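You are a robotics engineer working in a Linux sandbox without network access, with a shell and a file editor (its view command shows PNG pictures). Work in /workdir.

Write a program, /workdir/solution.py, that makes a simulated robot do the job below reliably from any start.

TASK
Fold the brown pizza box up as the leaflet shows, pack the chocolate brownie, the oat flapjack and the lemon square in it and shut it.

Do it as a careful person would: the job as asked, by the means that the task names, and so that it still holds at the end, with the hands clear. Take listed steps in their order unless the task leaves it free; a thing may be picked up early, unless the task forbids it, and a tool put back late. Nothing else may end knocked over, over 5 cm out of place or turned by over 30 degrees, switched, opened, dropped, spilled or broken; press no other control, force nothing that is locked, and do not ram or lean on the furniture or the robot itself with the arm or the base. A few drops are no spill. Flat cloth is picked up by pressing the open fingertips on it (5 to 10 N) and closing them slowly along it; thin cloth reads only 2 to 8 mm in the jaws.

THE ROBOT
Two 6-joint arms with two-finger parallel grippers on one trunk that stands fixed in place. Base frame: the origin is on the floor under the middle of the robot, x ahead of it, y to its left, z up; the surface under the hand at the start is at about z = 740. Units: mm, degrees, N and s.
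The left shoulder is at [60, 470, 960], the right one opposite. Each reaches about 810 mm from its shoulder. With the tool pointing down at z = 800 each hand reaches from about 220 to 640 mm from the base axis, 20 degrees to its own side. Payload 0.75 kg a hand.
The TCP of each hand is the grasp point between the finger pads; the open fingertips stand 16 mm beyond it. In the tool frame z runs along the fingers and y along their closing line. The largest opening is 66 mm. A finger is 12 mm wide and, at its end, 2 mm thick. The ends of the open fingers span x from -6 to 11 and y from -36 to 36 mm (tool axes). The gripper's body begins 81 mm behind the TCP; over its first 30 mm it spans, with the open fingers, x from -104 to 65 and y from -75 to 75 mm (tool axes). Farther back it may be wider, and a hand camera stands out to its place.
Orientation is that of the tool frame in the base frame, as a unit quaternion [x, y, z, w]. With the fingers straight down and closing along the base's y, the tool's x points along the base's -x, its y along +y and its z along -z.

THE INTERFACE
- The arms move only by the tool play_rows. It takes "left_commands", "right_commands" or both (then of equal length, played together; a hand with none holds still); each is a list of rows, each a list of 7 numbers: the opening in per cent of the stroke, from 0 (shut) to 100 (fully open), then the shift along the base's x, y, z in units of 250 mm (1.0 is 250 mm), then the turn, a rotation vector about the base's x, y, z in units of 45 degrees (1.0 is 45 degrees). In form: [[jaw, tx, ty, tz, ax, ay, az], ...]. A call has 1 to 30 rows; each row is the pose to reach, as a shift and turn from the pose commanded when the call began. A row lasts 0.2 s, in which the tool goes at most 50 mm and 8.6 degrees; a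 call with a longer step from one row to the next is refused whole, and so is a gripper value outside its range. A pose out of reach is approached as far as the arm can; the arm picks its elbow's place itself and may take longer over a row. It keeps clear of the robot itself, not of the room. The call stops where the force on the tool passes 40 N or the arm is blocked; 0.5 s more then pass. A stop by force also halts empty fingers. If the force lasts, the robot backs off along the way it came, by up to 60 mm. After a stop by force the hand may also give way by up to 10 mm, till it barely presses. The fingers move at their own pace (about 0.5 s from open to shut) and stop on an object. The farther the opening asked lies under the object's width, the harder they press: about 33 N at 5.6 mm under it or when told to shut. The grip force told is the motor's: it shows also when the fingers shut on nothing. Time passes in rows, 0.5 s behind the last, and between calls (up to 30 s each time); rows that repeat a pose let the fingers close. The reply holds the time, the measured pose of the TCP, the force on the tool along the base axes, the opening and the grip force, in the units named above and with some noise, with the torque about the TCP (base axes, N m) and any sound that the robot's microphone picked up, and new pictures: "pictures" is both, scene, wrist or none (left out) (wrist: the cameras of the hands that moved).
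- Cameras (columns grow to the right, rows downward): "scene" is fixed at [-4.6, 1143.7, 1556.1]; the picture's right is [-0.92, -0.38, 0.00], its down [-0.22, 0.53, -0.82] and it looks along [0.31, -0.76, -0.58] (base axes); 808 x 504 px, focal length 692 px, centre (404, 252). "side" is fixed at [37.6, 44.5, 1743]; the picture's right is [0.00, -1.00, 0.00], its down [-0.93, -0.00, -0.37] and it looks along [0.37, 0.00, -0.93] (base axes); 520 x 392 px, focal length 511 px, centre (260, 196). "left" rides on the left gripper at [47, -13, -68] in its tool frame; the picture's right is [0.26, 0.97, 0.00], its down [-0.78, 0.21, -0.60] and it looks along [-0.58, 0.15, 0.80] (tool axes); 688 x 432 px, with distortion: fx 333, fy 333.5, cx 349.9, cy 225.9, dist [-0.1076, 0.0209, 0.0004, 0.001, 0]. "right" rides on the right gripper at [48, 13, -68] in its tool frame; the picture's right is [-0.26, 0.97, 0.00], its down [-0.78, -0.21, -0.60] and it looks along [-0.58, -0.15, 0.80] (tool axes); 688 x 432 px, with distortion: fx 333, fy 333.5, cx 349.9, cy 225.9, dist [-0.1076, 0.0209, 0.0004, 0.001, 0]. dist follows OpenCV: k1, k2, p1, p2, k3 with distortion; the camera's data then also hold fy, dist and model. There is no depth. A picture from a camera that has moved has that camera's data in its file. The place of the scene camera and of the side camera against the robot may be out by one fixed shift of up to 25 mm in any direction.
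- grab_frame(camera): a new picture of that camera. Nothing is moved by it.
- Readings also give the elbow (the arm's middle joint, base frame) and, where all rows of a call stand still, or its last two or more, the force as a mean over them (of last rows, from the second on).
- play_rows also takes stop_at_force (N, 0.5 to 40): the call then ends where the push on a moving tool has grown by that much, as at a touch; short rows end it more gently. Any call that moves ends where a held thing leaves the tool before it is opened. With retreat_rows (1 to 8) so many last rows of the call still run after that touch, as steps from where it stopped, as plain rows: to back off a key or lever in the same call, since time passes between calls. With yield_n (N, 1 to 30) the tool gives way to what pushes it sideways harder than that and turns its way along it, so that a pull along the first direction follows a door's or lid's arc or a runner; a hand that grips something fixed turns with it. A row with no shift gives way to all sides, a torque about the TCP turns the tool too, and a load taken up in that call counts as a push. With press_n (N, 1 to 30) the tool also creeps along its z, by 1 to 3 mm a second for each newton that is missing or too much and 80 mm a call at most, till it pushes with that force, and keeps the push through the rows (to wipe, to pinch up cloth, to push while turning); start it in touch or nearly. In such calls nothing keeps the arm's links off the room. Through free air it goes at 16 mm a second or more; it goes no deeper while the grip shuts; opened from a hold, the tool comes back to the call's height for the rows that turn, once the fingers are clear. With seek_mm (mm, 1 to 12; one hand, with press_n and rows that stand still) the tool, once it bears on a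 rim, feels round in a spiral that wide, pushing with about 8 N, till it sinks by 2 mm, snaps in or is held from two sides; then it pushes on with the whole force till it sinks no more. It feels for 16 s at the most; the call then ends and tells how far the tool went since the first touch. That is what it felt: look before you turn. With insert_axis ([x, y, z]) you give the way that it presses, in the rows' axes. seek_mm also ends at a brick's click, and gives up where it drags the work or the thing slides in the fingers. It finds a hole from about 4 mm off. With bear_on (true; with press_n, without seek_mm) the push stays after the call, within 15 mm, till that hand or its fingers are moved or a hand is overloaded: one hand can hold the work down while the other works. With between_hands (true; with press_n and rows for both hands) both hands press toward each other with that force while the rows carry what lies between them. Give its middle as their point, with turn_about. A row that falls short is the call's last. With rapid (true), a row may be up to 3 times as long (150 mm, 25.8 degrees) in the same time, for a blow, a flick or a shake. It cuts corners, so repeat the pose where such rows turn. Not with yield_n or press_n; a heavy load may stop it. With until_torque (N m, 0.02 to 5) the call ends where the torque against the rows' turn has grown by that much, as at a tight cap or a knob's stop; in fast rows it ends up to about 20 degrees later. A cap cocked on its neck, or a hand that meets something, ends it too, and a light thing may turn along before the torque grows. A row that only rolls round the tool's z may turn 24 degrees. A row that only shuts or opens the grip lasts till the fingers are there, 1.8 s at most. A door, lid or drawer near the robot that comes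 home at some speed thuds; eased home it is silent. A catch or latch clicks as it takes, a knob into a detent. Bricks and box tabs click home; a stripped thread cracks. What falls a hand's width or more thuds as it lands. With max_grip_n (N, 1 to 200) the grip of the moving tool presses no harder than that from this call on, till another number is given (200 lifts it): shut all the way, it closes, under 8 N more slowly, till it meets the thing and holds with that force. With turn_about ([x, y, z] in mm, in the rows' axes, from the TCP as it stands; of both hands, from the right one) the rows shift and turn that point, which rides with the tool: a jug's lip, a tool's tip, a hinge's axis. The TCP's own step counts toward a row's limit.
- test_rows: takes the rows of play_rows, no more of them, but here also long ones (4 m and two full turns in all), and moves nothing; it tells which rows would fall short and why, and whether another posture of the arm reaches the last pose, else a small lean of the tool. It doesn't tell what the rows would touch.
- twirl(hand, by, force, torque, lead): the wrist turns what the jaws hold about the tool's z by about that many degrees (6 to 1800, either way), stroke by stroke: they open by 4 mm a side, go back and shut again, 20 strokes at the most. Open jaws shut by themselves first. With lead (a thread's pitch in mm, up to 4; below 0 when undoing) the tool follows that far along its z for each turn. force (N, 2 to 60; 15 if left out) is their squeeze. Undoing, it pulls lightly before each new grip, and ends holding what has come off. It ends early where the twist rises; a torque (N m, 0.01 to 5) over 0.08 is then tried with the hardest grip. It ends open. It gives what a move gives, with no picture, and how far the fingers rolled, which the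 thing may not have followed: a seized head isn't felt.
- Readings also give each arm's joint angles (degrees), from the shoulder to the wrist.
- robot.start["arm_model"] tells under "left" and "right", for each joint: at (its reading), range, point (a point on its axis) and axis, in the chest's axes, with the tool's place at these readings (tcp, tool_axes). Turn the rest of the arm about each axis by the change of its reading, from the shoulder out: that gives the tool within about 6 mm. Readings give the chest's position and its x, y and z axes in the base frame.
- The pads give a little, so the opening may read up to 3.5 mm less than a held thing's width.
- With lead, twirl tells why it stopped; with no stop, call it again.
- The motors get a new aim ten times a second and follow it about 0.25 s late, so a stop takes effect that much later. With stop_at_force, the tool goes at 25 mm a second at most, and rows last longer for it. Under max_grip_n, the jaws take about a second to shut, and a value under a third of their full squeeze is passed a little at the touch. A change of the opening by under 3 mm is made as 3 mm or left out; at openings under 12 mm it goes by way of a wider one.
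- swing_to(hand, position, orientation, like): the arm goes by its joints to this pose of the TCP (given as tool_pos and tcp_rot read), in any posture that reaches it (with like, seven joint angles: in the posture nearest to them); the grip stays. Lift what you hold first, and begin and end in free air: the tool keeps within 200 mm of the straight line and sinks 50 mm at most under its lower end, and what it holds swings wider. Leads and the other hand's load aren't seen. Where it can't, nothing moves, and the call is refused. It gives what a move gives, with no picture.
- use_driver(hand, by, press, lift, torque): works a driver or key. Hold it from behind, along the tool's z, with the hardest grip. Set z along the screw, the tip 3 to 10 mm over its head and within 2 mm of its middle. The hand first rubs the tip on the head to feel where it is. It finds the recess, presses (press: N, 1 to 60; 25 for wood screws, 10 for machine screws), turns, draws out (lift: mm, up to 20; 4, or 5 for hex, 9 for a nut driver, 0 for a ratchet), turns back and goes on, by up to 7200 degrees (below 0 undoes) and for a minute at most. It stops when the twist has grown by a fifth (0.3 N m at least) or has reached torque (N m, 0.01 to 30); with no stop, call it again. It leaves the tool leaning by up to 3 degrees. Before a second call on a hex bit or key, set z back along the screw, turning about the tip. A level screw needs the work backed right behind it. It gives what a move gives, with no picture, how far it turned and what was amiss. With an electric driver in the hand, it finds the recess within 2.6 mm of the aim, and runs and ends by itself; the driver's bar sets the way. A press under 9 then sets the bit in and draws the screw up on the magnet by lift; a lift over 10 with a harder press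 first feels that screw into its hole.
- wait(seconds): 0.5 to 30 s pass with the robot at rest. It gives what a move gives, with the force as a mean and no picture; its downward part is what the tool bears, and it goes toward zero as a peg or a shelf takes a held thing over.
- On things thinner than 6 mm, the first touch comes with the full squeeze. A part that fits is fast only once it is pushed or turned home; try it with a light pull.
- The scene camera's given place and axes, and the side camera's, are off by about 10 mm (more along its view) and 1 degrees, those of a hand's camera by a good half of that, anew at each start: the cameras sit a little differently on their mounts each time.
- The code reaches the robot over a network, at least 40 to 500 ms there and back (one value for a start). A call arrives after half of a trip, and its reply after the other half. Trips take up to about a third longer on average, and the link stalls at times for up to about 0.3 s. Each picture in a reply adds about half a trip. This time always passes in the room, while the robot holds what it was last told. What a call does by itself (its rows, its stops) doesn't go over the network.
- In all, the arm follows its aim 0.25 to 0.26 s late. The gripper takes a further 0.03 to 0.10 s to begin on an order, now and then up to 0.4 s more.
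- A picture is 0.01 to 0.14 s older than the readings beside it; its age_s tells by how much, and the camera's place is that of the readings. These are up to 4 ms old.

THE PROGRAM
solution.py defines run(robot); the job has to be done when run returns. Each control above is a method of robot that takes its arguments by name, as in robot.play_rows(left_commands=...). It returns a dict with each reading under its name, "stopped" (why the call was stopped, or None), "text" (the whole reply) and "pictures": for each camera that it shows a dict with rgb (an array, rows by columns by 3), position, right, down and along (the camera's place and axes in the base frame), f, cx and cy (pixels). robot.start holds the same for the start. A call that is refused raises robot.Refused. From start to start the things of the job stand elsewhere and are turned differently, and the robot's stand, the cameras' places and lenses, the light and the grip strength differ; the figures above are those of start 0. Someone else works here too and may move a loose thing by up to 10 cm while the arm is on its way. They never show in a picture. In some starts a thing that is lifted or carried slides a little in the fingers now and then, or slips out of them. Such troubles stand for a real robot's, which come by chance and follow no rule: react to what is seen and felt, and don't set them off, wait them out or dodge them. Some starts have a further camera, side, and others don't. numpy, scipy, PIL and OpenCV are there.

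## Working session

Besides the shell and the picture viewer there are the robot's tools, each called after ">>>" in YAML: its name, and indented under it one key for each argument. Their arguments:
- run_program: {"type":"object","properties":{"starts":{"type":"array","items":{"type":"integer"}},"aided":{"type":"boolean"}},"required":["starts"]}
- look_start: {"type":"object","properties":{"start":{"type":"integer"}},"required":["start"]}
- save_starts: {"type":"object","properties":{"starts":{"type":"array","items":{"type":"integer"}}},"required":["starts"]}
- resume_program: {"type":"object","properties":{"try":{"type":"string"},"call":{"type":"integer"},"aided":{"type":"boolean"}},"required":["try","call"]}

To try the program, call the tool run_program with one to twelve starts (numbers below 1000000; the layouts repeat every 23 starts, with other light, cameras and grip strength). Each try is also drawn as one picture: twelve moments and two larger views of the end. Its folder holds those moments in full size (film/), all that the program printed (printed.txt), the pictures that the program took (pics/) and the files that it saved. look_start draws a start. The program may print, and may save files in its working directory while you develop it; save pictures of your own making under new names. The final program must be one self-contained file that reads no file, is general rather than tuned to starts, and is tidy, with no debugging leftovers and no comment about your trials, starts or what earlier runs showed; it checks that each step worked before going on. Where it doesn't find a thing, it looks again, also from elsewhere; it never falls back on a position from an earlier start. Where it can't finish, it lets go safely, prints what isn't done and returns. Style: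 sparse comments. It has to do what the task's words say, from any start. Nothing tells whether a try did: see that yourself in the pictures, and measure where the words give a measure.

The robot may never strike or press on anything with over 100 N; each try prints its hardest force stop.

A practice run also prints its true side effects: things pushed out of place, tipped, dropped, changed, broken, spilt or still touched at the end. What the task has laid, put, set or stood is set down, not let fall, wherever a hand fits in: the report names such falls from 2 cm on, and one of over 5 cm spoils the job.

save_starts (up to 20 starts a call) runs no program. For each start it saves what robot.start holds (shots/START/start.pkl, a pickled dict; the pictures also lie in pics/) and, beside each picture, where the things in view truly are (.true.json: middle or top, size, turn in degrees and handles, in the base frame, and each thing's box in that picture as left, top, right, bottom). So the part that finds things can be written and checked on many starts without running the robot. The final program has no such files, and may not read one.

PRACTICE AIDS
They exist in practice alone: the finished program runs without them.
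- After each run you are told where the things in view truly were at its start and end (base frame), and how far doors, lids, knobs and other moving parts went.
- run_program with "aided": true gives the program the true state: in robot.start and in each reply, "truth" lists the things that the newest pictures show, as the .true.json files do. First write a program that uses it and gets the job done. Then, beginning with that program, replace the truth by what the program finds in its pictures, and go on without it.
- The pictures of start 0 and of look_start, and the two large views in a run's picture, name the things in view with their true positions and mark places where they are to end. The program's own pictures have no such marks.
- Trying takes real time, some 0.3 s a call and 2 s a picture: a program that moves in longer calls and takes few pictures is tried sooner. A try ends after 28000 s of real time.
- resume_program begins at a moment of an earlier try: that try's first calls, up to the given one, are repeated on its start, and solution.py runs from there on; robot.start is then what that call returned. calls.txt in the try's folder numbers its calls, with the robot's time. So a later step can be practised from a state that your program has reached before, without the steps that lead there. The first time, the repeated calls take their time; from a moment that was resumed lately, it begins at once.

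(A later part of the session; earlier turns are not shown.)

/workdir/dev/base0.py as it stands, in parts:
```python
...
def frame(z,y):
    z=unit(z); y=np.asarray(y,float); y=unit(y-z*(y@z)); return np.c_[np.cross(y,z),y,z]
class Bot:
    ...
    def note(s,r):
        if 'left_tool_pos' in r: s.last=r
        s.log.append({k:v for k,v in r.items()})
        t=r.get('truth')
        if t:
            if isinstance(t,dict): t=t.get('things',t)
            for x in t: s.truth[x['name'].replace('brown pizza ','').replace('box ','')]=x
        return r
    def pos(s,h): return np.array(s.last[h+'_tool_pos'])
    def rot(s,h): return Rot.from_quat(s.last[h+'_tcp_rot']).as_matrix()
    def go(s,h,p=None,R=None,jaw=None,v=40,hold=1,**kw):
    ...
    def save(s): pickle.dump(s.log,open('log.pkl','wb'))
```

```bash
cd /workdir; ls -R runs/003_start0; cat runs/003_start0/calls.txt | cut -c1-200; cut -c1-900 runs/003_start0/printed.txt | head -40
```

```text
runs/003_start0:
calls.txt
film
film.png
log.pkl
pics
printed.txt
solution.py

runs/003_start0/film:
00_0s.png
01_0s.png
02_7s.png
03_7s.png
04_7s.png
05_7s.png
06_9s.png
07_9s.png
08_9s.png
09_9s.png
10_13s.png
11_13s.png

runs/003_start0/pics:
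000_left.json
000_left.png
000_right.json
000_right.png
000_scene.json
000_scene.png
000_side.json
000_side.png
001_left.json
001_left.png
002_left.json
002_left.png
003_left.json
003_left.png
004_left.json
004_left.png
006_left.json
006_left.png
006_scene.json
006_scene.png
007_left.json
007_left.png
008_left.json
008_left.png
009_side.json
009_side.png
1 1.6 s play_rows
2 3.0 s play_rows
3 4.4 s play_rows
4 6.6 s play_rows
5 8.6 s play_rows
6 10.3 s play_rows
7 12.5 s play_rows
8 12.6 s grab_frame
9 12.6 s test_rows
[{'name': 'brown pizza box', 'centre': [359.0, 222.0, 741.0], 'size': [168.0, 178.0, 3.0], 'yaw': -12.0, 'tilt': 0, 'foot_top_z': [740.0, 743.0]}, {'name': 'chocolate brownie', 'centre': [361.0, -261.0, 758.0], 'size': [46.0, 46.0, 20.0], 'yaw': -26.0, 'tilt': 0, 'foot_top_z': [748.0, 768.0]}, {'name': 'brown pizza box inside', 'top': [359.0, 224.0, 743.0], 'size': [141.0, 141.0], 'yaw': -12.0}, {'name': 'oat flapjack', 'centre': [403.0, -193.0, 757.0], 'size': [70.0, 34.0, 19.0], 'yaw': -36.0, 'tilt': 0, 'foot_top_z': [748.0, 767.0]}, {'name': 'lemon square', 'centre': [445.0, -125.0, 757.0], 'size': [56.0, 40.0, 19.0], 'yaw': -29.0, 'tilt': 0, 'foot_top_z': [748.0, 767.0]}, {'name': 'brown pizza box front wall', 'centre': [335.0, 112.0, 741.0], 'moves': 'turns', 'axis': [-0.98, 0.21, 0.0], 'pivot': [340.0, 135.0, 741.0], 'now': -0.0, 'shut_open': [90.0, 0.0]}, {'name': 'brown pizza box
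['Refused', 'start']
left cmd [ 480.  250. 1000.] err [-0.7  0.1 -6.7] [ 0.1  1.  -0.1] F [8.3, -5.7, 0.3] w 66.0 t 1.6
t: 1.6
left_tool_pos: [479.3, 250.1, 993.3]
left_tcp_rot: [0.001, 0.975, 0.001, 0.221]
left_force: [8.3, -5.7, 0.3]
left_wrist_torque: [0.07, 0.17, 0.08]
left_grip_width: 66.0
left_grasp_force: 0.1
left_joint angles: [33.5, 9.5, 0.0, 94.5, -16.8, 55.5, 40.3]
left_elbow: [150.0, 409.9, 1246.0]
right_tool_pos: [312.9, -163.5, 1059.8]
right_tcp_rot: [-0.002, 1.0, -0.006, -0.004]
right_force: [1.5, 1.6, 0.8]
right_wrist_torque: [-0.04, 0.06, 0.0]
right_grip_width: 66.0
right_grasp_force: 0.0
right_joint angles: [50.5, 8.0, 0.0, 80.0, -0.1, 92.9, 50.2]
right_elbow: [124.1, -391.8, 1249.0]
left joints allow a turn about the tool's z of: [210.0, -130.0]
chest position: [0.0, -0.2, 960.3]
chest axes: [[1.0, 0.0, 0.0], [0.0, 1.0, 0.0], [0.0, 0.0, 1.0]]
{'stopped': None, 't': 1.6, 'left_tool_pos': [479.3, 250.1, 993.3], 'left_tcp_rot': [0.001, 0.975, 0.001, 0.221], 'left_force': [8.3, -5.7, 0.3], 'left_wrist_torque': [0.07, 0.17, 0.08], 'left_grip_width': 66.0, 'left_grasp_force': 0.1, 'left_joint angles': [33.5, 9.5, 0.0, 94.5, -16.8, 55.5, 40.3], 'left_elbow': [150.0, 409.9, 1246.0], 'right_tool_pos': [312.9, -163.5, 1059.8], 'right_tcp_rot': [-0.002, 1.0, -0.006, -0.004], 'right_force': [1.5, 1.6, 0.8], 'right_wrist_torque': [-0.04, 0.06, 0.0], 'right_grip_width': 66.0, 'right_grasp_force': 0.0, 'right_joint angles': [50.5, 8.0, 0.0, 80.0, -0.1, 92.9, 50.2], 'right_elbow': [124.1, -391.8, 1249.0], "left joints allow a turn about the tool's z of": [210.0, -130.0], 'chest position': [0.0, -0.2, 960.3], 'chest axes': [[1.0, 0.0, 0.0], [0.0, 1.0, 0.0], [0.0, 0.0, 1.0]], 'truth': [{'name': 'brown pizza box', 'centre': [359.0, 222.0, 741.0
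left cmd [560. 280. 950.] err [-2.5  0.9  1.1] [-0.5 -0.1 -0.1] F [-10.3, 4.0, -1.8] w 66.0 t 3.0
left cmd [560. 400. 950.] err [-0.5  1.  -5.5] [-0.3  1.2 -0.1] F [11.6, -1.6, 0.1] w 66.0 t 4.4
left cmd [560. 160. 950.] err [-3.2 -1.1 -1.7] [-0.1  0.1 -0.7] F [-12.0, 8.5, -2.0] w 66.0 t 6.6
left cmd [ 380.  250. 1000.] err [ 2.8 -0.4 -3.3] [0.4 0.5 0.4] F [7.4, -4.2, -0.4] w 0.0 t 8.6
left cmd [330. 200. 900.] err [-0.3  1.3  0. ] [0.3 0.6 0.4] F [7.9, -6.5, -1.5] w 0.0 t 10.3
left cmd [330. 450. 900.] err [-0.2  0.   3.3] [-0.8  0.2  0.5] F [8.0, -0.2, -2.5] w 0.0 t 12.5
taken dict_keys(['stopped', 'text', 'taken', 'truth', 'pictures'])
right hand would fall short: row 1 (row 1: the arm is stretched; short by 209.0 mm and 0.0 degrees; no clear posture reaches the last pose from here) dict_keys(['stopped', 'text', 'right hand would fall short', 'truth', 'pictures'])
```

```bash
cd /workdir; cat > dev/mont.py <<'E'
import sys,cv2,numpy as np,glob
# usage: mont.py out cols width files...
out,cols,w=sys.argv[1],int(sys.argv[2]),int(sys.argv[3])
ims=[]
for f in sys.argv[4:]:
    crop=None
    if '@' in f: f,c=f.split('@'); crop=list(map(int,c.split(',')))
    im=cv2.imread(f)
    if im is None: continue
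    if crop: im=im[crop[1]:crop[3],crop[0]:crop[2]]
    h=int(im.shape[0]*w/im.shape[1])
    im=cv2.resize(im,(w,h),interpolation=cv2.INTER_AREA if w<im.shape[1] else cv2.INTER_CUBIC)
    cv2.putText(im,f.split('/')[-1][:-4],(3,14),0,0.5,(0,255,255),1)
    ims.append(im)
rows=[]
for i in range(0,len(ims),cols):
    r=ims[i:i+cols]; H=max(x.shape[0] for x in r)
    r=[np.pad(x,((0,H-x.shape[0]),(0,0),(0,0))) for x in r]+[np.zeros((H,w,3),np.uint8)]*(cols-len(r))
    rows.append(np.hstack(r))
cv2.imwrite(out,np.vstack(rows))
E
python3 - <<'E'
import cv2,numpy as np
d='/workdir/runs/003_start0/pics/'
ims=[cv2.resize(cv2.imread(d+f'00{i}_left.png')[::-1,::-1],None,fx=1.4,fy=1.4,interpolation=cv2.INTER_CUBIC) for i in (1,2,3,4,7,8)]
cv2.imwrite('/workdir/tmp/a.png',np.vstack([np.hstack(ims[i*2:i*2+2]) for i in range(3)]))
E
```

```text
(no output)
```

View /workdir/tmp/a.png

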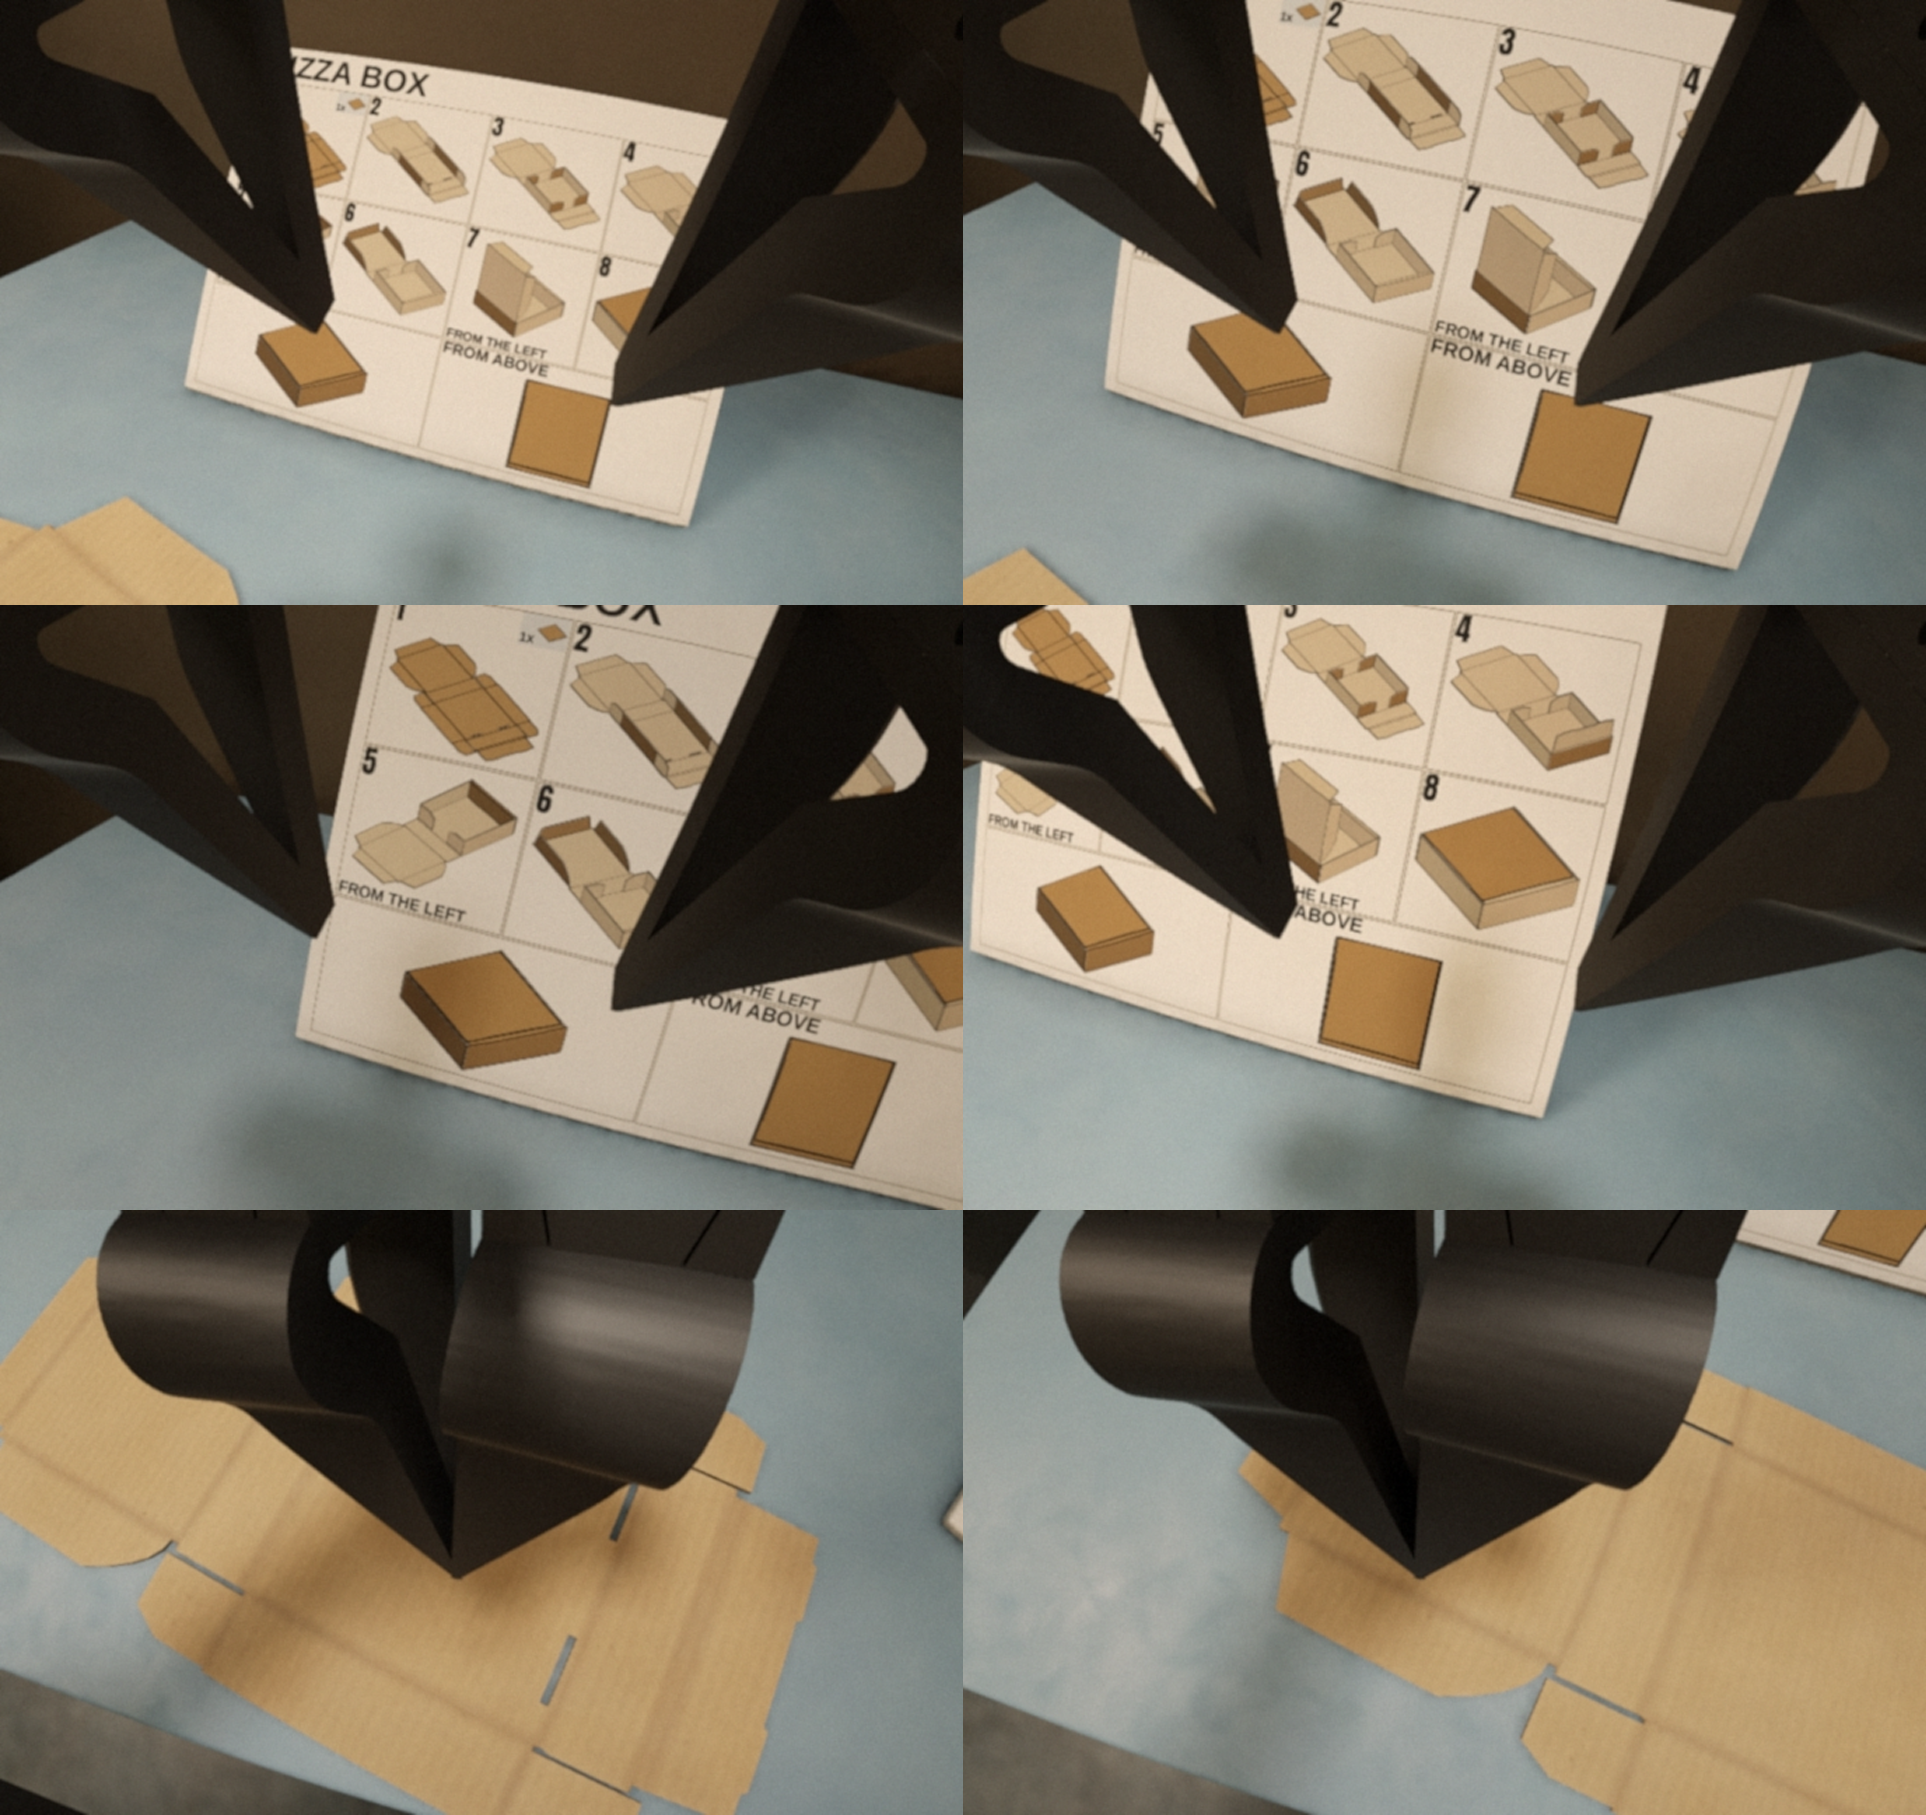

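```bash
cd /workdir; cat > dev/util.py <<'E'
import json,glob,numpy as np,pickle,cv2
np.set_printoptions(suppress=True,precision=2,linewidth=200)
def truth(i):
    th={}
    for f in glob.glob(f'/workdir/shots/{i}/pics/*.true.json'):
        for t in json.load(open(f))['things']: th[t['name'].replace('brown pizza ','').replace('box ','')]=t
    return th
LOC={'left back ear':(-108.2,112.5),'left front ear':(-108.2,-115),'right back ear':(108.2,112.5),'right front ear':(108.2,-115),'box':(0,0),'left side':(-108.2,0),'right side':(108.2,0),'back wall':(0,113.2),'front wall':(0,-113.2),'inner wall':(0,-167.6),'lid':(0,221.2),'wall top':(0,-140.7)}
def boxpose(th):
    A=np.array([LOC[n] for n in LOC if n in th]);B=np.array([th[n]['centre'][:2] for n in LOC if n in th])
    a=A-A.mean(0);b=B-B.mean(0)
    yaw=np.arctan2((a[:,0]*b[:,1]-a[:,1]*b[:,0]).sum(),(a*b).sum())
    R=np.array([[np.cos(yaw),-np.sin(yaw)],[np.sin(yaw),np.cos(yaw)]])
    return np.r_[B.mean(0)-R@A.mean(0),yaw]
def start(i): return pickle.load(open(f'/workdir/shots/{i}/start.pkl','rb'))
def proj(c,P):
    Q=(P-c['position'])@np.c_[c['right'],c['down'],c['along']]
    x,y=Q[...,0]/Q[...,2],Q[...,1]/Q[...,2]
    if 'dist' in c:
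        k1,k2,p1,p2,k3=c['dist']; r=x*x+y*y; g=1+k1*r+k2*r*r+k3*r**3
        x,y=x*g+2*p1*x*y+p2*(r+2*x*x),y*g+p1*(r+2*y*y)+2*p2*x*y
    return np.stack([c['f']*x+c['cx'],c.get('fy',c['f'])*y+c['cy']],-1)
E
cat > dev/templ.py <<'E'
from util import *
S=2
X,Y=np.meshgrid(np.arange(-160,160,1/S),np.arange(-220,380,1/S),indexing='ij')
def rect(i,cam):
    s=start(i);c=s['pictures'][cam];x,y,a=boxpose(truth(i))
    P=np.stack([x+np.cos(a)*X-np.sin(a)*Y,y+np.sin(a)*X+np.cos(a)*Y,X*0+743],-1)
    uv=proj(c,P).astype(np.float32)-.5
    return cv2.remap(c['rgb'],uv[...,0],uv[...,1],cv2.INTER_CUBIC)
def feat(im):
    f=im.astype(np.float32);return cv2.GaussianBlur(np.clip((f[...,0]-f[...,2])/(f[...,0]+f[...,2]+1),-.1,.2),(0,0),2)
ref=rect(19,'side');out=[];sh=[]
for i,cam in [(19,'side'),(3,'side'),(6,'side'),(7,'scene'),(9,'scene'),(10,'scene'),(0,'scene'),(2,'scene'),(21,'scene'),(23,'scene'),(1,'scene'),(5,'scene')]:
    im=rect(i,cam)
    d,_=cv2.phaseCorrelate(feat(ref),feat(im))
    H=np.eye(3,dtype=np.float32);H[:2,2]=d
    H=cv2.findTransformECC(cv2.GaussianBlur(feat(ref),(0,0),10),cv2.GaussianBlur(feat(im),(0,0),10),H,cv2.MOTION_HOMOGRAPHY)[1]
    cc,H=cv2.findTransformECC(feat(ref),feat(im),H,cv2.MOTION_HOMOGRAPHY)
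    print(i,cc,H[:2,2]/S)
    out.append(cv2.warpPerspective(im,H,ref.shape[1::-1],flags=cv2.INTER_CUBIC|cv2.WARP_INVERSE_MAP))
m=np.median(out,0).astype(np.uint8)
np.save('/workdir/tmp/templ.npy',m)
cv2.imwrite('/workdir/tmp/a.png',cv2.resize(m[:,:,::-1],None,fx=1.5,fy=1.5,interpolation=cv2.INTER_CUBIC))
E
cd dev; python3 templ.py
```

```text
19 1.0000007489984473 [0. 0.]
3 0.9938214843143663 [-25.17  -1.43]
6 0.9735919409853896 [ 23.87 -12.07]
7 0.9739965278106758 [-20.16   2.36]
9 0.9835198608462337 [-22.63 -11.85]
10 0.8525275775609074 [-141.99    0.77]
0 0.9640386970954037 [-18.23  -8.34]
2 0.9806269375417449 [ 6.55 -2.1 ]Traceback (most recent call last):
  File "/workdir/dev/templ.py", line 16, in <module>
    H=cv2.findTransformECC(cv2.GaussianBlur(feat(ref),(0,0),10),cv2.GaussianBlur(feat(im),(0,0),10),H,cv2.MOTION_HOMOGRAPHY)[1]
      ~~~~~~~~~~~~~~~~~~~~^^^^^^^^^^^^^^^^^^^^^^^^^^^^^^^^^^^^^^^^^^^^^^^^^^^^^^^^^^^^^^^^^^^^^^^^^^^^^^^^^^^^^^^^^^^^^^^^^^
cv2.error: OpenCV(4.12.0) /io/opencv/modules/video/src/ecc.cpp:589: error: (-7:Iterations do not converge) The algorithm stopped before its convergence. The correlation is going to be minimized. Images may be uncorrelated or non-overlapped in function 'findTransformECC'
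```

View /workdir/tmp/a.png

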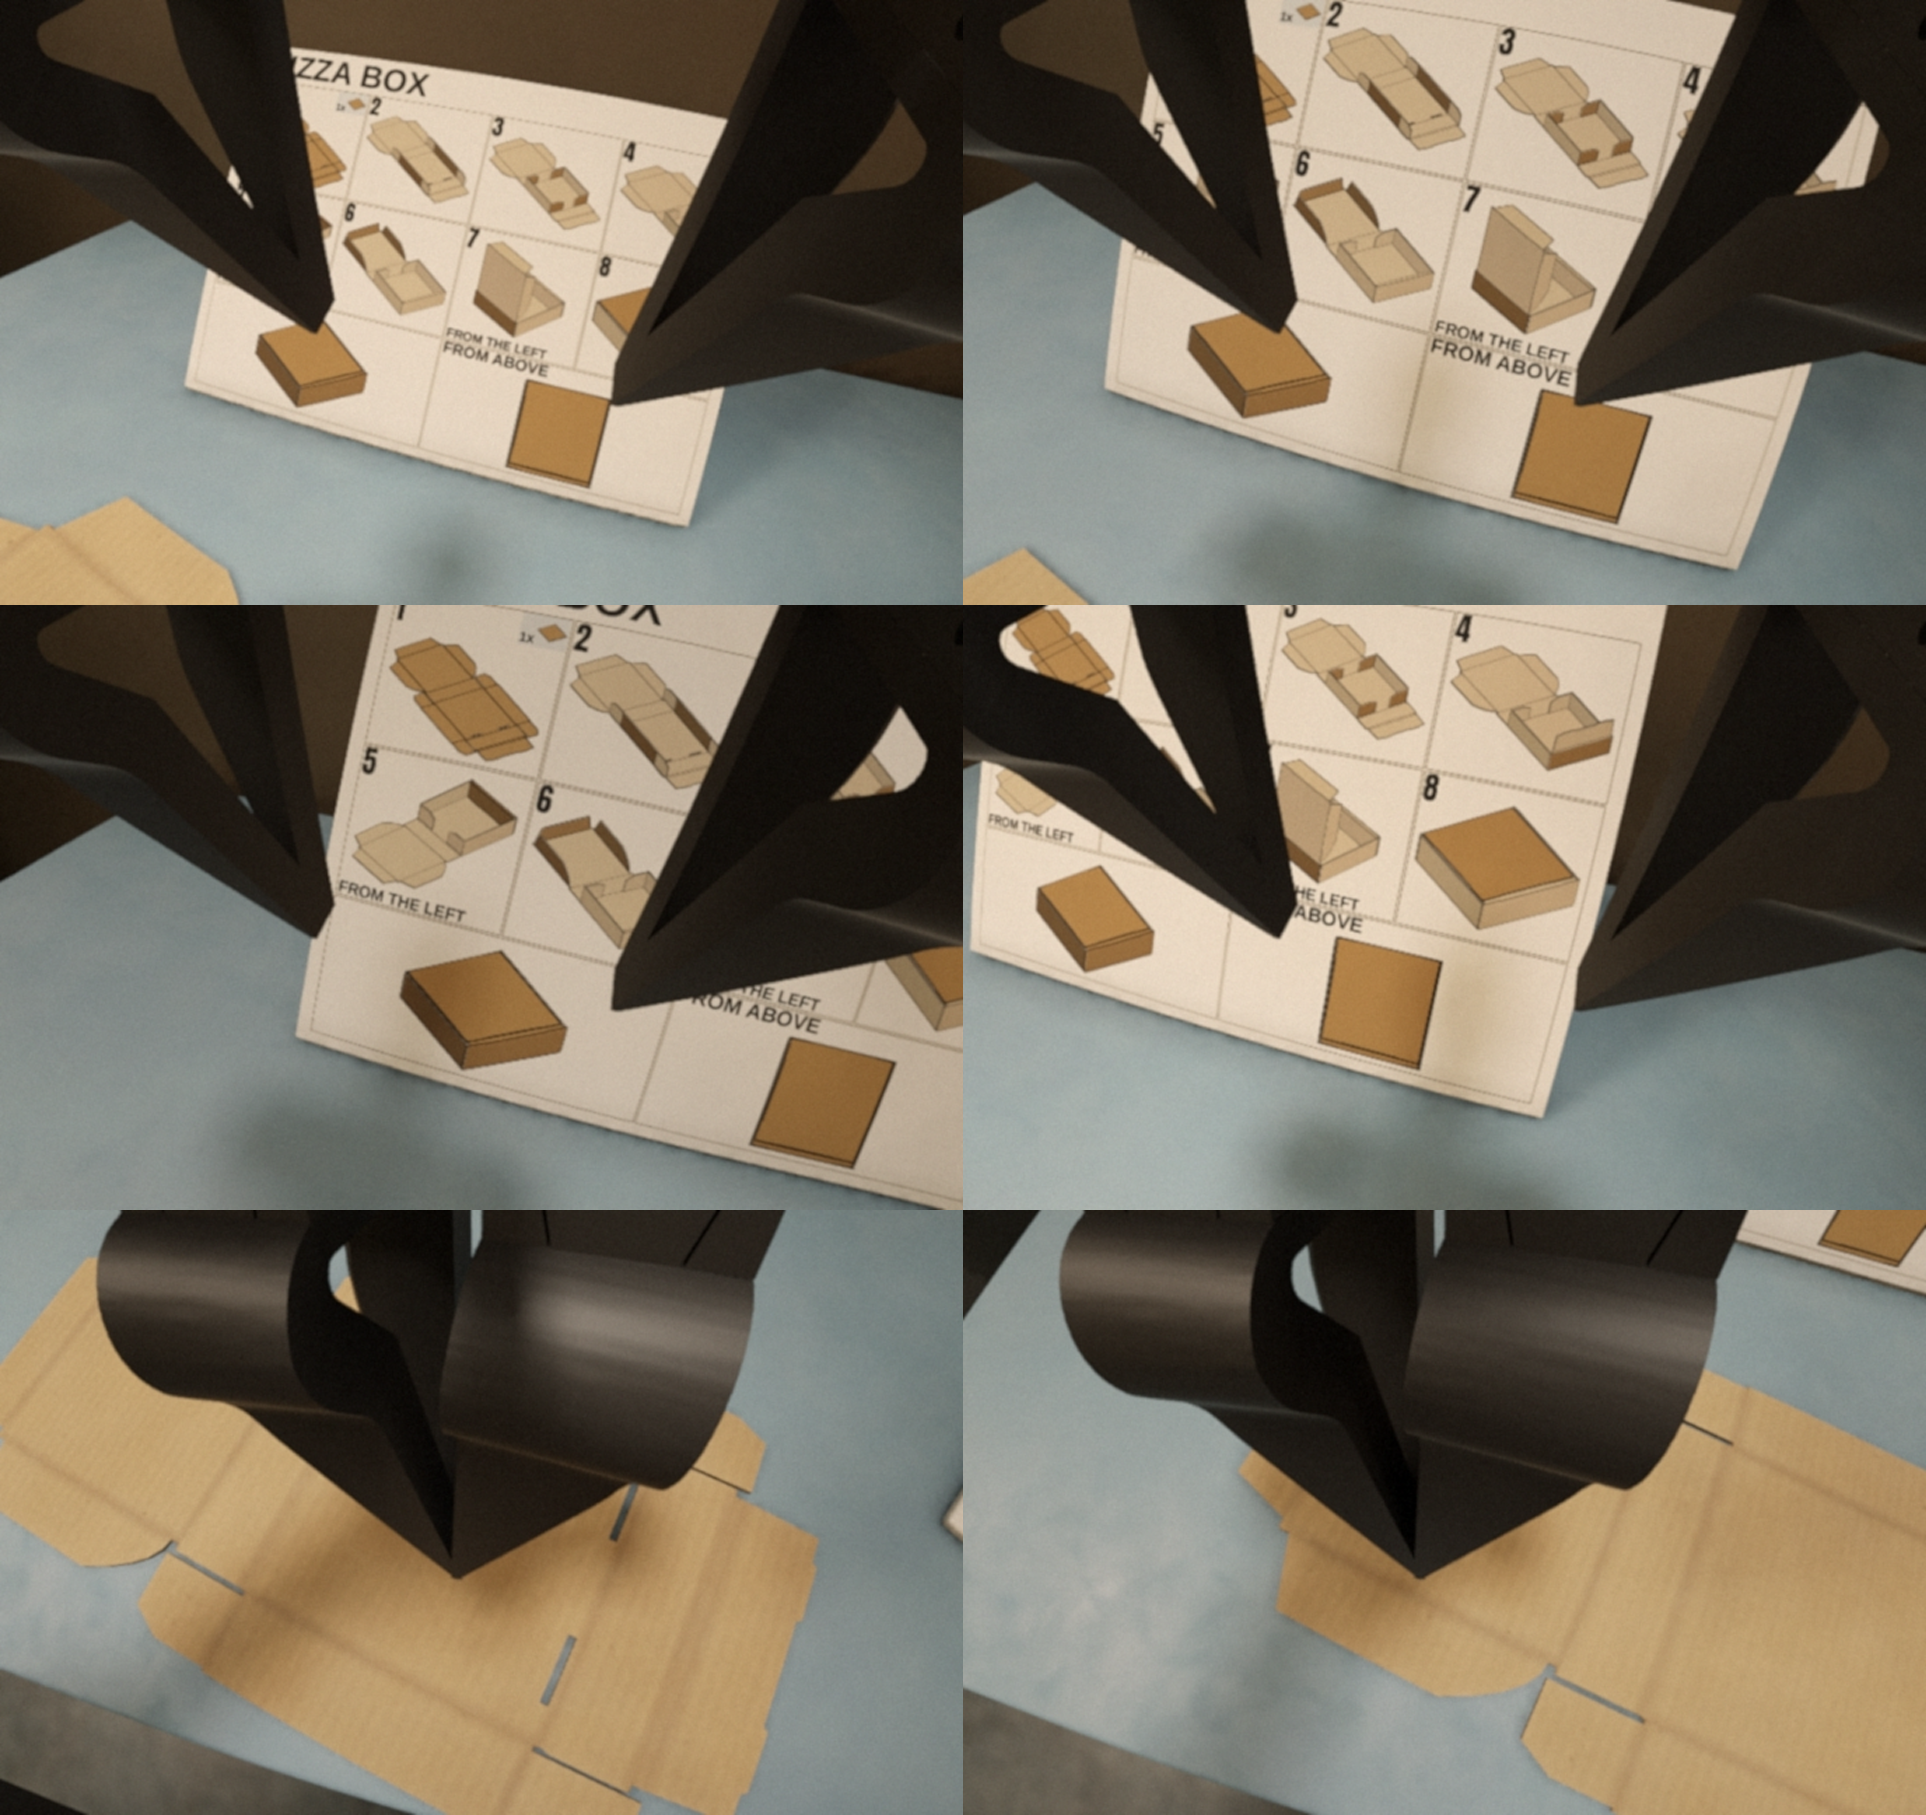

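```bash
cd /workdir/dev; sed -i "s/,(10,'scene'),(0,'scene'),(2,'scene'),(21,'scene'),(23,'scene'),(1,'scene'),(5,'scene')/,(0,'scene'),(2,'scene')/" templ.py; cat >> templ.py <<'E'
g=m.astype(float).mean(2)
from scipy.signal import find_peaks
from scipy.ndimage import gaussian_filter1d as G
def pk(p,o):
    d=G(p,3,order=2);i,_=find_peaks(d,height=d.max()*.08);return (i/S+o).round(1)
print('y creases',pk(g[280:360].mean(0),-220))
print('x creases base',pk(g[:,340:540].mean(1),-160),'lid',pk(g[:,900:1000].mean(1),-160))
E
python3 templ.py
```

```text
19 1.0000007489984473 [0. 0.]
3 0.9938214843143663 [-25.17  -1.43]
6 0.9735919409853896 [ 23.87 -12.07]
7 0.9739965278106758 [-20.16   2.36]
9 0.9835198608462337 [-22.63 -11.85]
0 0.9640386970954037 [-18.23  -8.34]
2 0.9806269375417449 [ 6.55 -2.1 ]
y creases [-203.5  145.   354. ]
x creases base [-152.5 -124.   -76.    93.5  144.5] lid [-155.  -113.   -73.    87.5  155.5]
```

View /workdir/tmp/a.png

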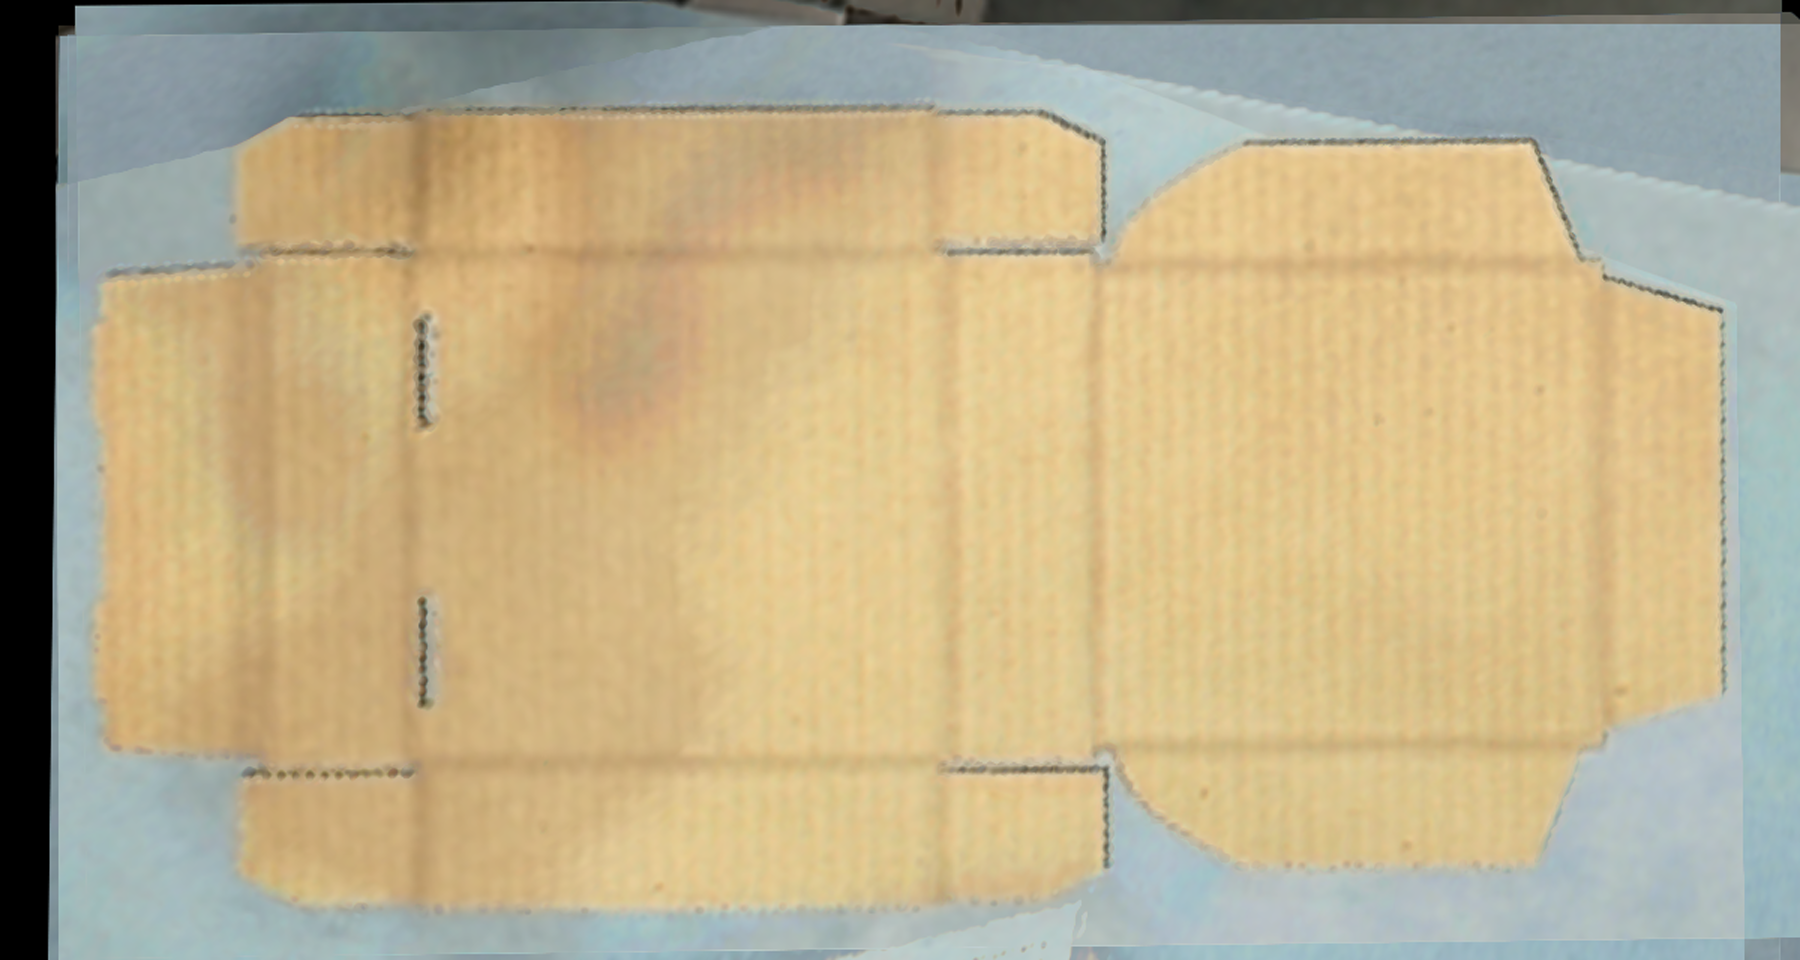

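```bash
cd /workdir; cat >> dev/base0.py <<'E'
    def rows(s,h,poses,jaw=None,**kw):
        jaw=s.j[h] if jaw is None else jaw
        rows=[[q[2] if len(q)>2 else jaw,*((q[0]-s.p[h])/250),*(Rot.from_matrix(q[1]@s.R[h].T).as_rotvec(degrees=True)/45)] for q in poses]
        r=s.note(s.r.play_rows(**{h+'_commands':rows},**kw))
        s.p[h],s.R[h],s.j[h]=np.array(poses[-1][0],float),poses[-1][1],rows[-1][0]
        if r['stopped']:
            print('STOP',r['stopped']); s.p[h]=s.pos(h); s.R[h]=s.rot(h)
        print(h,'cmd',s.p[h],'err',s.pos(h)-s.p[h],Rot.from_matrix(s.rot(h)@s.R[h].T).as_rotvec(degrees=True),'F',r[h+'_force'],'w',r[h+'_grip_width'],'t',r['t'])
        return r
    def ang(s,look=False):
        if look:
            s.note(s.r.grab_frame(camera='side'))
        t=s.truth
        print('   ',t['box']['centre'],t['box']['yaw'],t['box']['tilt'],{n:x['now'] for n,x in t.items() if abs(x.get('now',0))>.5})
    def boxf(s):
        LOC={'left back ear':(-108.2,112.5),'left front ear':(-108.2,-115),'right back ear':(108.2,112.5),'right front ear':(108.2,-115),'box':(0,0)}
        t=s.truth['box']; a=np.radians(t['yaw']); s.B=np.array([[np.cos(a),-np.sin(a),0],[np.sin(a),np.cos(a),0],[0,0,1]]); s.c=np.array([*t['centre'][:2],740.])
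    def W(s,*p): return s.c+s.B@np.array(p,float)
def ry(a): return Rot.from_euler('y',a,degrees=True).as_matrix()
def rx(a): return Rot.from_euler('x',a,degrees=True).as_matrix()
def rz(a): return Rot.from_euler('z',a,degrees=True).as_matrix()
E
cat > dev/e2.py <<'E'
def run(robot):
    b=Bot(robot); b.boxf(); W=b.W
    Rr=frame([0.2,0.6,-.75],[1,0,0]); Rr=frame([0.2,0.6,-.75],[-1,0,0])
    tip=np.array([0,0,16.])
    b.go('right',W(20,-60,100)-Rr@tip,Rr,jaw=0)
    b.go('right',W(20,-60,20)-Rr@tip)
    for z in (10,5,0,-5,-10,-15):
        b.go('right',W(20,-60,z)-Rr@tip,hold=2)
    Rl=ry(-20)@frame([0,0,-1],[1,0,0]); f=np.array([0,-33,16.])
    b.go('left',W(-145,40,100)-Rl@f,Rl,jaw=100)
    b.go('left',W(-145,40,20)-Rl@f,pictures='both')
    for z in (10,5,0,-5,-8):
        b.go('left',W(-145,40,z)-Rl@f,hold=2)
    b.go('left',W(-135,40,-5)-Rl@f,v=3,pictures='wrist');b.ang()
    b.go('left',W(-122,40,-3)-Rl@f,v=3,pictures='wrist');b.ang()
    for a in (10,20,35,50,70,90,105,120):
        t=np.radians(a); r=39
        b.go('left',W(-84-r*np.cos(t),40,r*np.sin(t)+1.5)-Rl@f,v=4,pictures='both' if a in(20,50,90,120) else 'wrist');b.ang()
    b.go('left',W(-110,40,35)-Rl@f,v=6,pictures='both');b.ang()
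    b.go('left',W(-110,40,100)-Rl@f,pictures='both');b.ang()
    b.note(robot.wait(seconds=10)); b.ang(True)
    b.save()
E
cat dev/base0.py dev/e2.py > solution.py
```

```text
(no output)
```

>>> run_program:
  starts: [15]
  aided: true

```text
start 15: the program ran to its end; ended at 54 s after 29 calls; force stops 0; side effects: bake box is still touched; picture: runs/004_start15/film.png
truly, at the start (base frame, mm): brown pizza box middle [392.0, 124.0, 741.0], turned 0.0 degrees; chocolate brownie middle [357.0, -226.0, 758.0], turned -130.0 degrees; brown pizza box inside top [392.0, 126.0, 743.0], turned 0.0 degrees; oat flapjack middle [413.0, -284.0, 757.0], turned -140.0 degrees; lemon square middle [468.0, -342.0, 757.0], turned -133.0 degrees; brown pizza box front wall middle [391.0, 11.0, 741.0], turned to -0.0 degrees (shut 90.0, open 0.0); brown pizza box left front ear middle [283.0, 10.0, 741.0], turned to -0.0 degrees (shut 90.0, open 0.0); brown pizza box left side middle [284.0, 125.0, 741.0], turned to 0.0 degrees (shut 90.0, open 0.0); brown pizza box wall top middle [391.0, -17.0, 741.0], turned to -0.0 degrees (shut 90.0, open 0.0); brown pizza box inner wall middle [391.0, -44.0, 741.0], turned to 0.0 degrees (shut 90.0, open 0.0); brown pizza box right front ear middle [499.0, 8.0, 741.0], turned to -0.0 degrees (shut 90.0, open 0.0); brown pizza box right side middle [500.0, 123.0, 741.0], turned to 0.0 degrees (shut 90.0, open 0.0); brown pizza box back wall middle [392.0, 237.0, 741.0], turned to -0.0 degrees (shut 90.0, open 0.0); brown pizza box left back ear middle [284.0, 237.0, 741.0], turned to 0.0 degrees (shut 90.0, open 0.0); brown pizza box right back ear middle [500.0, 236.0, 741.0], turned to 0.0 degrees (shut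 90.0, open 0.0); white serving board middle [413.0, -284.0, 744.0], turned -136.0 degrees
truly, at the end (base frame, mm): brown pizza box middle [398.0, 135.0, 741.0], turned 0.0 degrees; chocolate brownie middle [357.0, -226.0, 758.0], turned -130.0 degrees; brown pizza box inside top [398.0, 137.0, 743.0], turned 0.0 degrees; oat flapjack middle [413.0, -284.0, 757.0], turned -140.0 degrees; lemon square middle [468.0, -342.0, 757.0], turned -133.0 degrees; brown pizza box front wall middle [399.0, 22.0, 742.0], turned to 0.0 degrees (shut 90.0, open 0.0); brown pizza box wall top middle [399.0, -6.0, 742.0], turned to -0.0 degrees (shut 90.0, open 0.0); brown pizza box inner wall middle [399.0, -33.0, 742.0], turned to -0.0 degrees (shut 90.0, open 0.0); brown pizza box right front ear middle [507.0, 20.0, 742.0], turned to 0.0 degrees (shut 90.0, open 0.0); brown pizza box right side middle [507.0, 135.0, 742.0], turned to 0.0 degrees (shut 90.0, open 0.0); brown pizza box left front ear middle [291.0, 20.0, 742.0], turned to 0.0 degrees (shut 90.0, open 0.0); brown pizza box left side middle [290.0, 135.0, 742.0], turned to 0.0 degrees (shut 90.0, open 0.0); brown pizza box left back ear middle [290.0, 247.0, 742.0], turned to 0.0 degrees (shut 90.0, open 0.0); brown pizza box back wall middle [398.0, 248.0, 741.0], turned to -0.0 degrees (shut 90.0, open 0.0); brown pizza box right back ear middle [506.0, 248.0, 742.0], turned to 0.0 degrees (shut 90.0, open 0.0); brown pizza box left lid wing middle [300.0, 359.0, 742.0], turned to 0.0 degrees (shut 90.0, open 0.0)
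truly, parts that move: brown pizza box front wall turns from 90 (shut) to 0 (open) degrees: -0 at the start, -0 to -0 on the way, 0 at the end; brown pizza box left front ear turns from 90 (shut) to 0 (open) degrees: -0 at the start, -0 to -0 on the way, 0 at the end; brown pizza box left side turns from 90 (shut) to 0 (open) degrees: 0 at the start, 0 to 0 on the way, 0 at the end; brown pizza box wall top turns from 90 (shut) to 0 (open) degrees: -0 at the start, -0 to -0 on the way, -0 at the end; brown pizza box inner wall turns from 90 (shut) to 0 (open) degrees: 0 at the start, 0 to 0 on the way, -0 at the end; brown pizza box right front ear turns from 90 (shut) to 0 (open) degrees: -0 at the start, -0 to -0 on the way, 0 at the end; brown pizza box right side turns from 90 (shut) to 0 (open) degrees: 0 at the start, 0 to 0 on the way, 0 at the end; brown pizza box back wall turns from 90 (shut) to 0 (open) degrees: -0 at the start, -0 to -0 on the way, -0 at the end
 1.8 -0.   0.3] F [-7.6, -9.1, 19.8] w 0.0 t 11.0
right cmd [408.7  54.2 737.2] err [ 2.2  4.8 23.5] [ 2.2 -0.3  0.3] F [-7.5, -9.5, 22.9] w 0.0 t 12.2
left cmd [272.5 164.  866.3] err [0.3 2.  0.3] [0.6 1.8 0.3] F [4.6, -6.7, -2.4] w 66.0 t 15.5
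left cmd [272.5 164.  786.3] err [1.4 0.2 9.1] [-0.3  1.   0. ] F [0.7, -1.3, 2.7] w 66.0 t 16.8
left cmd [272.5 164.  776.3] err [1.6 0.  9.8] [-0.4  1.   0.1] F [0.8, -1.9, 4.4] w 66.0 t 18.3
left cmd [272.5 164.  771.3] err [ 1.4  0.2 14.6] [-0.3  1.   0. ] F [0.6, -1.3, 3.9] w 66.0 t 19.2
left cmd [272.5 164.  766.3] err [ 1.3  0.3 19.5] [-0.3  1.1  0. ] F [1.3, -1.7, 3.9] w 66.0 t 20.1
left cmd [272.5 164.  761.3] err [ 1.2  0.5 24.3] [-0.3  1.1  0. ] F [0.5, -0.8, 3.3] w 66.0 t 20.9
left cmd [272.5 164.  758.3] err [ 0.9  0.6 27.1] [-0.2  1.1  0.1] F [0.4, -0.7, 3.4] w 66.0 t 22.2
left cmd [282.5 164.  761.3] err [-3.2  3.6 23.9] [ 0.2  1.3 -0.3] F [-2.1, 5.6, 1.1] w 66.0 t 23.9
    [398.0, 134.0, 741.0] 0.0 0 {}
left cmd [295.5 164.  763.3] err [-4.1  3.7 24. ] [ 0.1  1.4 -0.2] F [-3.8, 5.5, 1.3] w 66.0 t 25.9
    [398.0, 134.0, 741.0] 0.0 0 {}
left cmd [295.1 164.  774.6] err [-4.8  6.  15.4] [ 1.2  1.9 -0.3] F [-0.2, 1.0, -6.1] w 66.0 t 27.5
    [398.0, 134.0, 741.0] 0.0 0 {}
left cmd [296.9 164.  781.2] err [-5.1  5.8 16.2] [ 1.3  2.  -0.2] F [-0.5, 1.4, -7.1] w 66.0 t 28.8
    [398.0, 134.0, 741.0] 0.0 0 {}
left cmd [301.6 164.  790.2] err [-5.5  5.2 16.1] [ 1.2  1.9 -0.3] F [-1.6, 1.3, -6.1] w 66.0 t 30.5
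    [398.0, 135.0, 741.0] 0.0 0 {}
left cmd [308.5 164.  797.7] err [-5.1  5.  15. ] [ 1.2  1.9 -0.3] F [-0.2, 1.2, -5.2] w 66.0 t 32.1
    [398.0, 135.0, 741.0] 0.0 0 {}
left cmd [320.2 164.  804.5] err [-6.   5.9 14.4] [ 1.1  2.2 -0.4] F [-1.2, 1.7, -5.9] w 66.0 t 34.0
    [398.0, 135.0, 741.0] 0.0 0 {}
left cmd [333.5 164.  806.8] err [-4.9  3.5 20.1] [ 0.6  1.8 -0.4] F [-3.1, 3.1, -1.6] w 66.0 t 35.8
    [398.0, 135.0, 741.0] 0.0 0 {}
left cmd [343.6 164.  805.5] err [-4.3  2.9 23.5] [ 0.3  1.7 -0.4] F [-4.4, 5.9, 1.8] w 66.0 t 37.4
    [398.0, 135.0, 741.0] 0.0 0 {}
left cmd [353.  164.  801.6] err [-4.4  3.4 23.6] [ 0.4  1.8 -0.3] F [-4.6, 5.6, 2.6] w 66.0 t 39.0
    [398.0, 135.0, 741.0] 0.0 0 {}
left cmd [307.5 164.  801.3] err [ 0.1  2.4 18.6] [0.6 2.  0. ] F [4.2, -7.8, -3.3] w 66.0 t 41.7
    [398.0, 135.0, 741.0] 0.0 0 {}
left cmd [307.5 164.  866.3] err [-1.7  4.8 14.8] [ 1.2  2.2 -0. ] F [0.2, 0.3, -6.1] w 66.0 t 43.2
    [398.0, 135.0, 741.0] 0.0 0 {}
    [398.0, 135.0, 741.0] 0.0 0 {}
```

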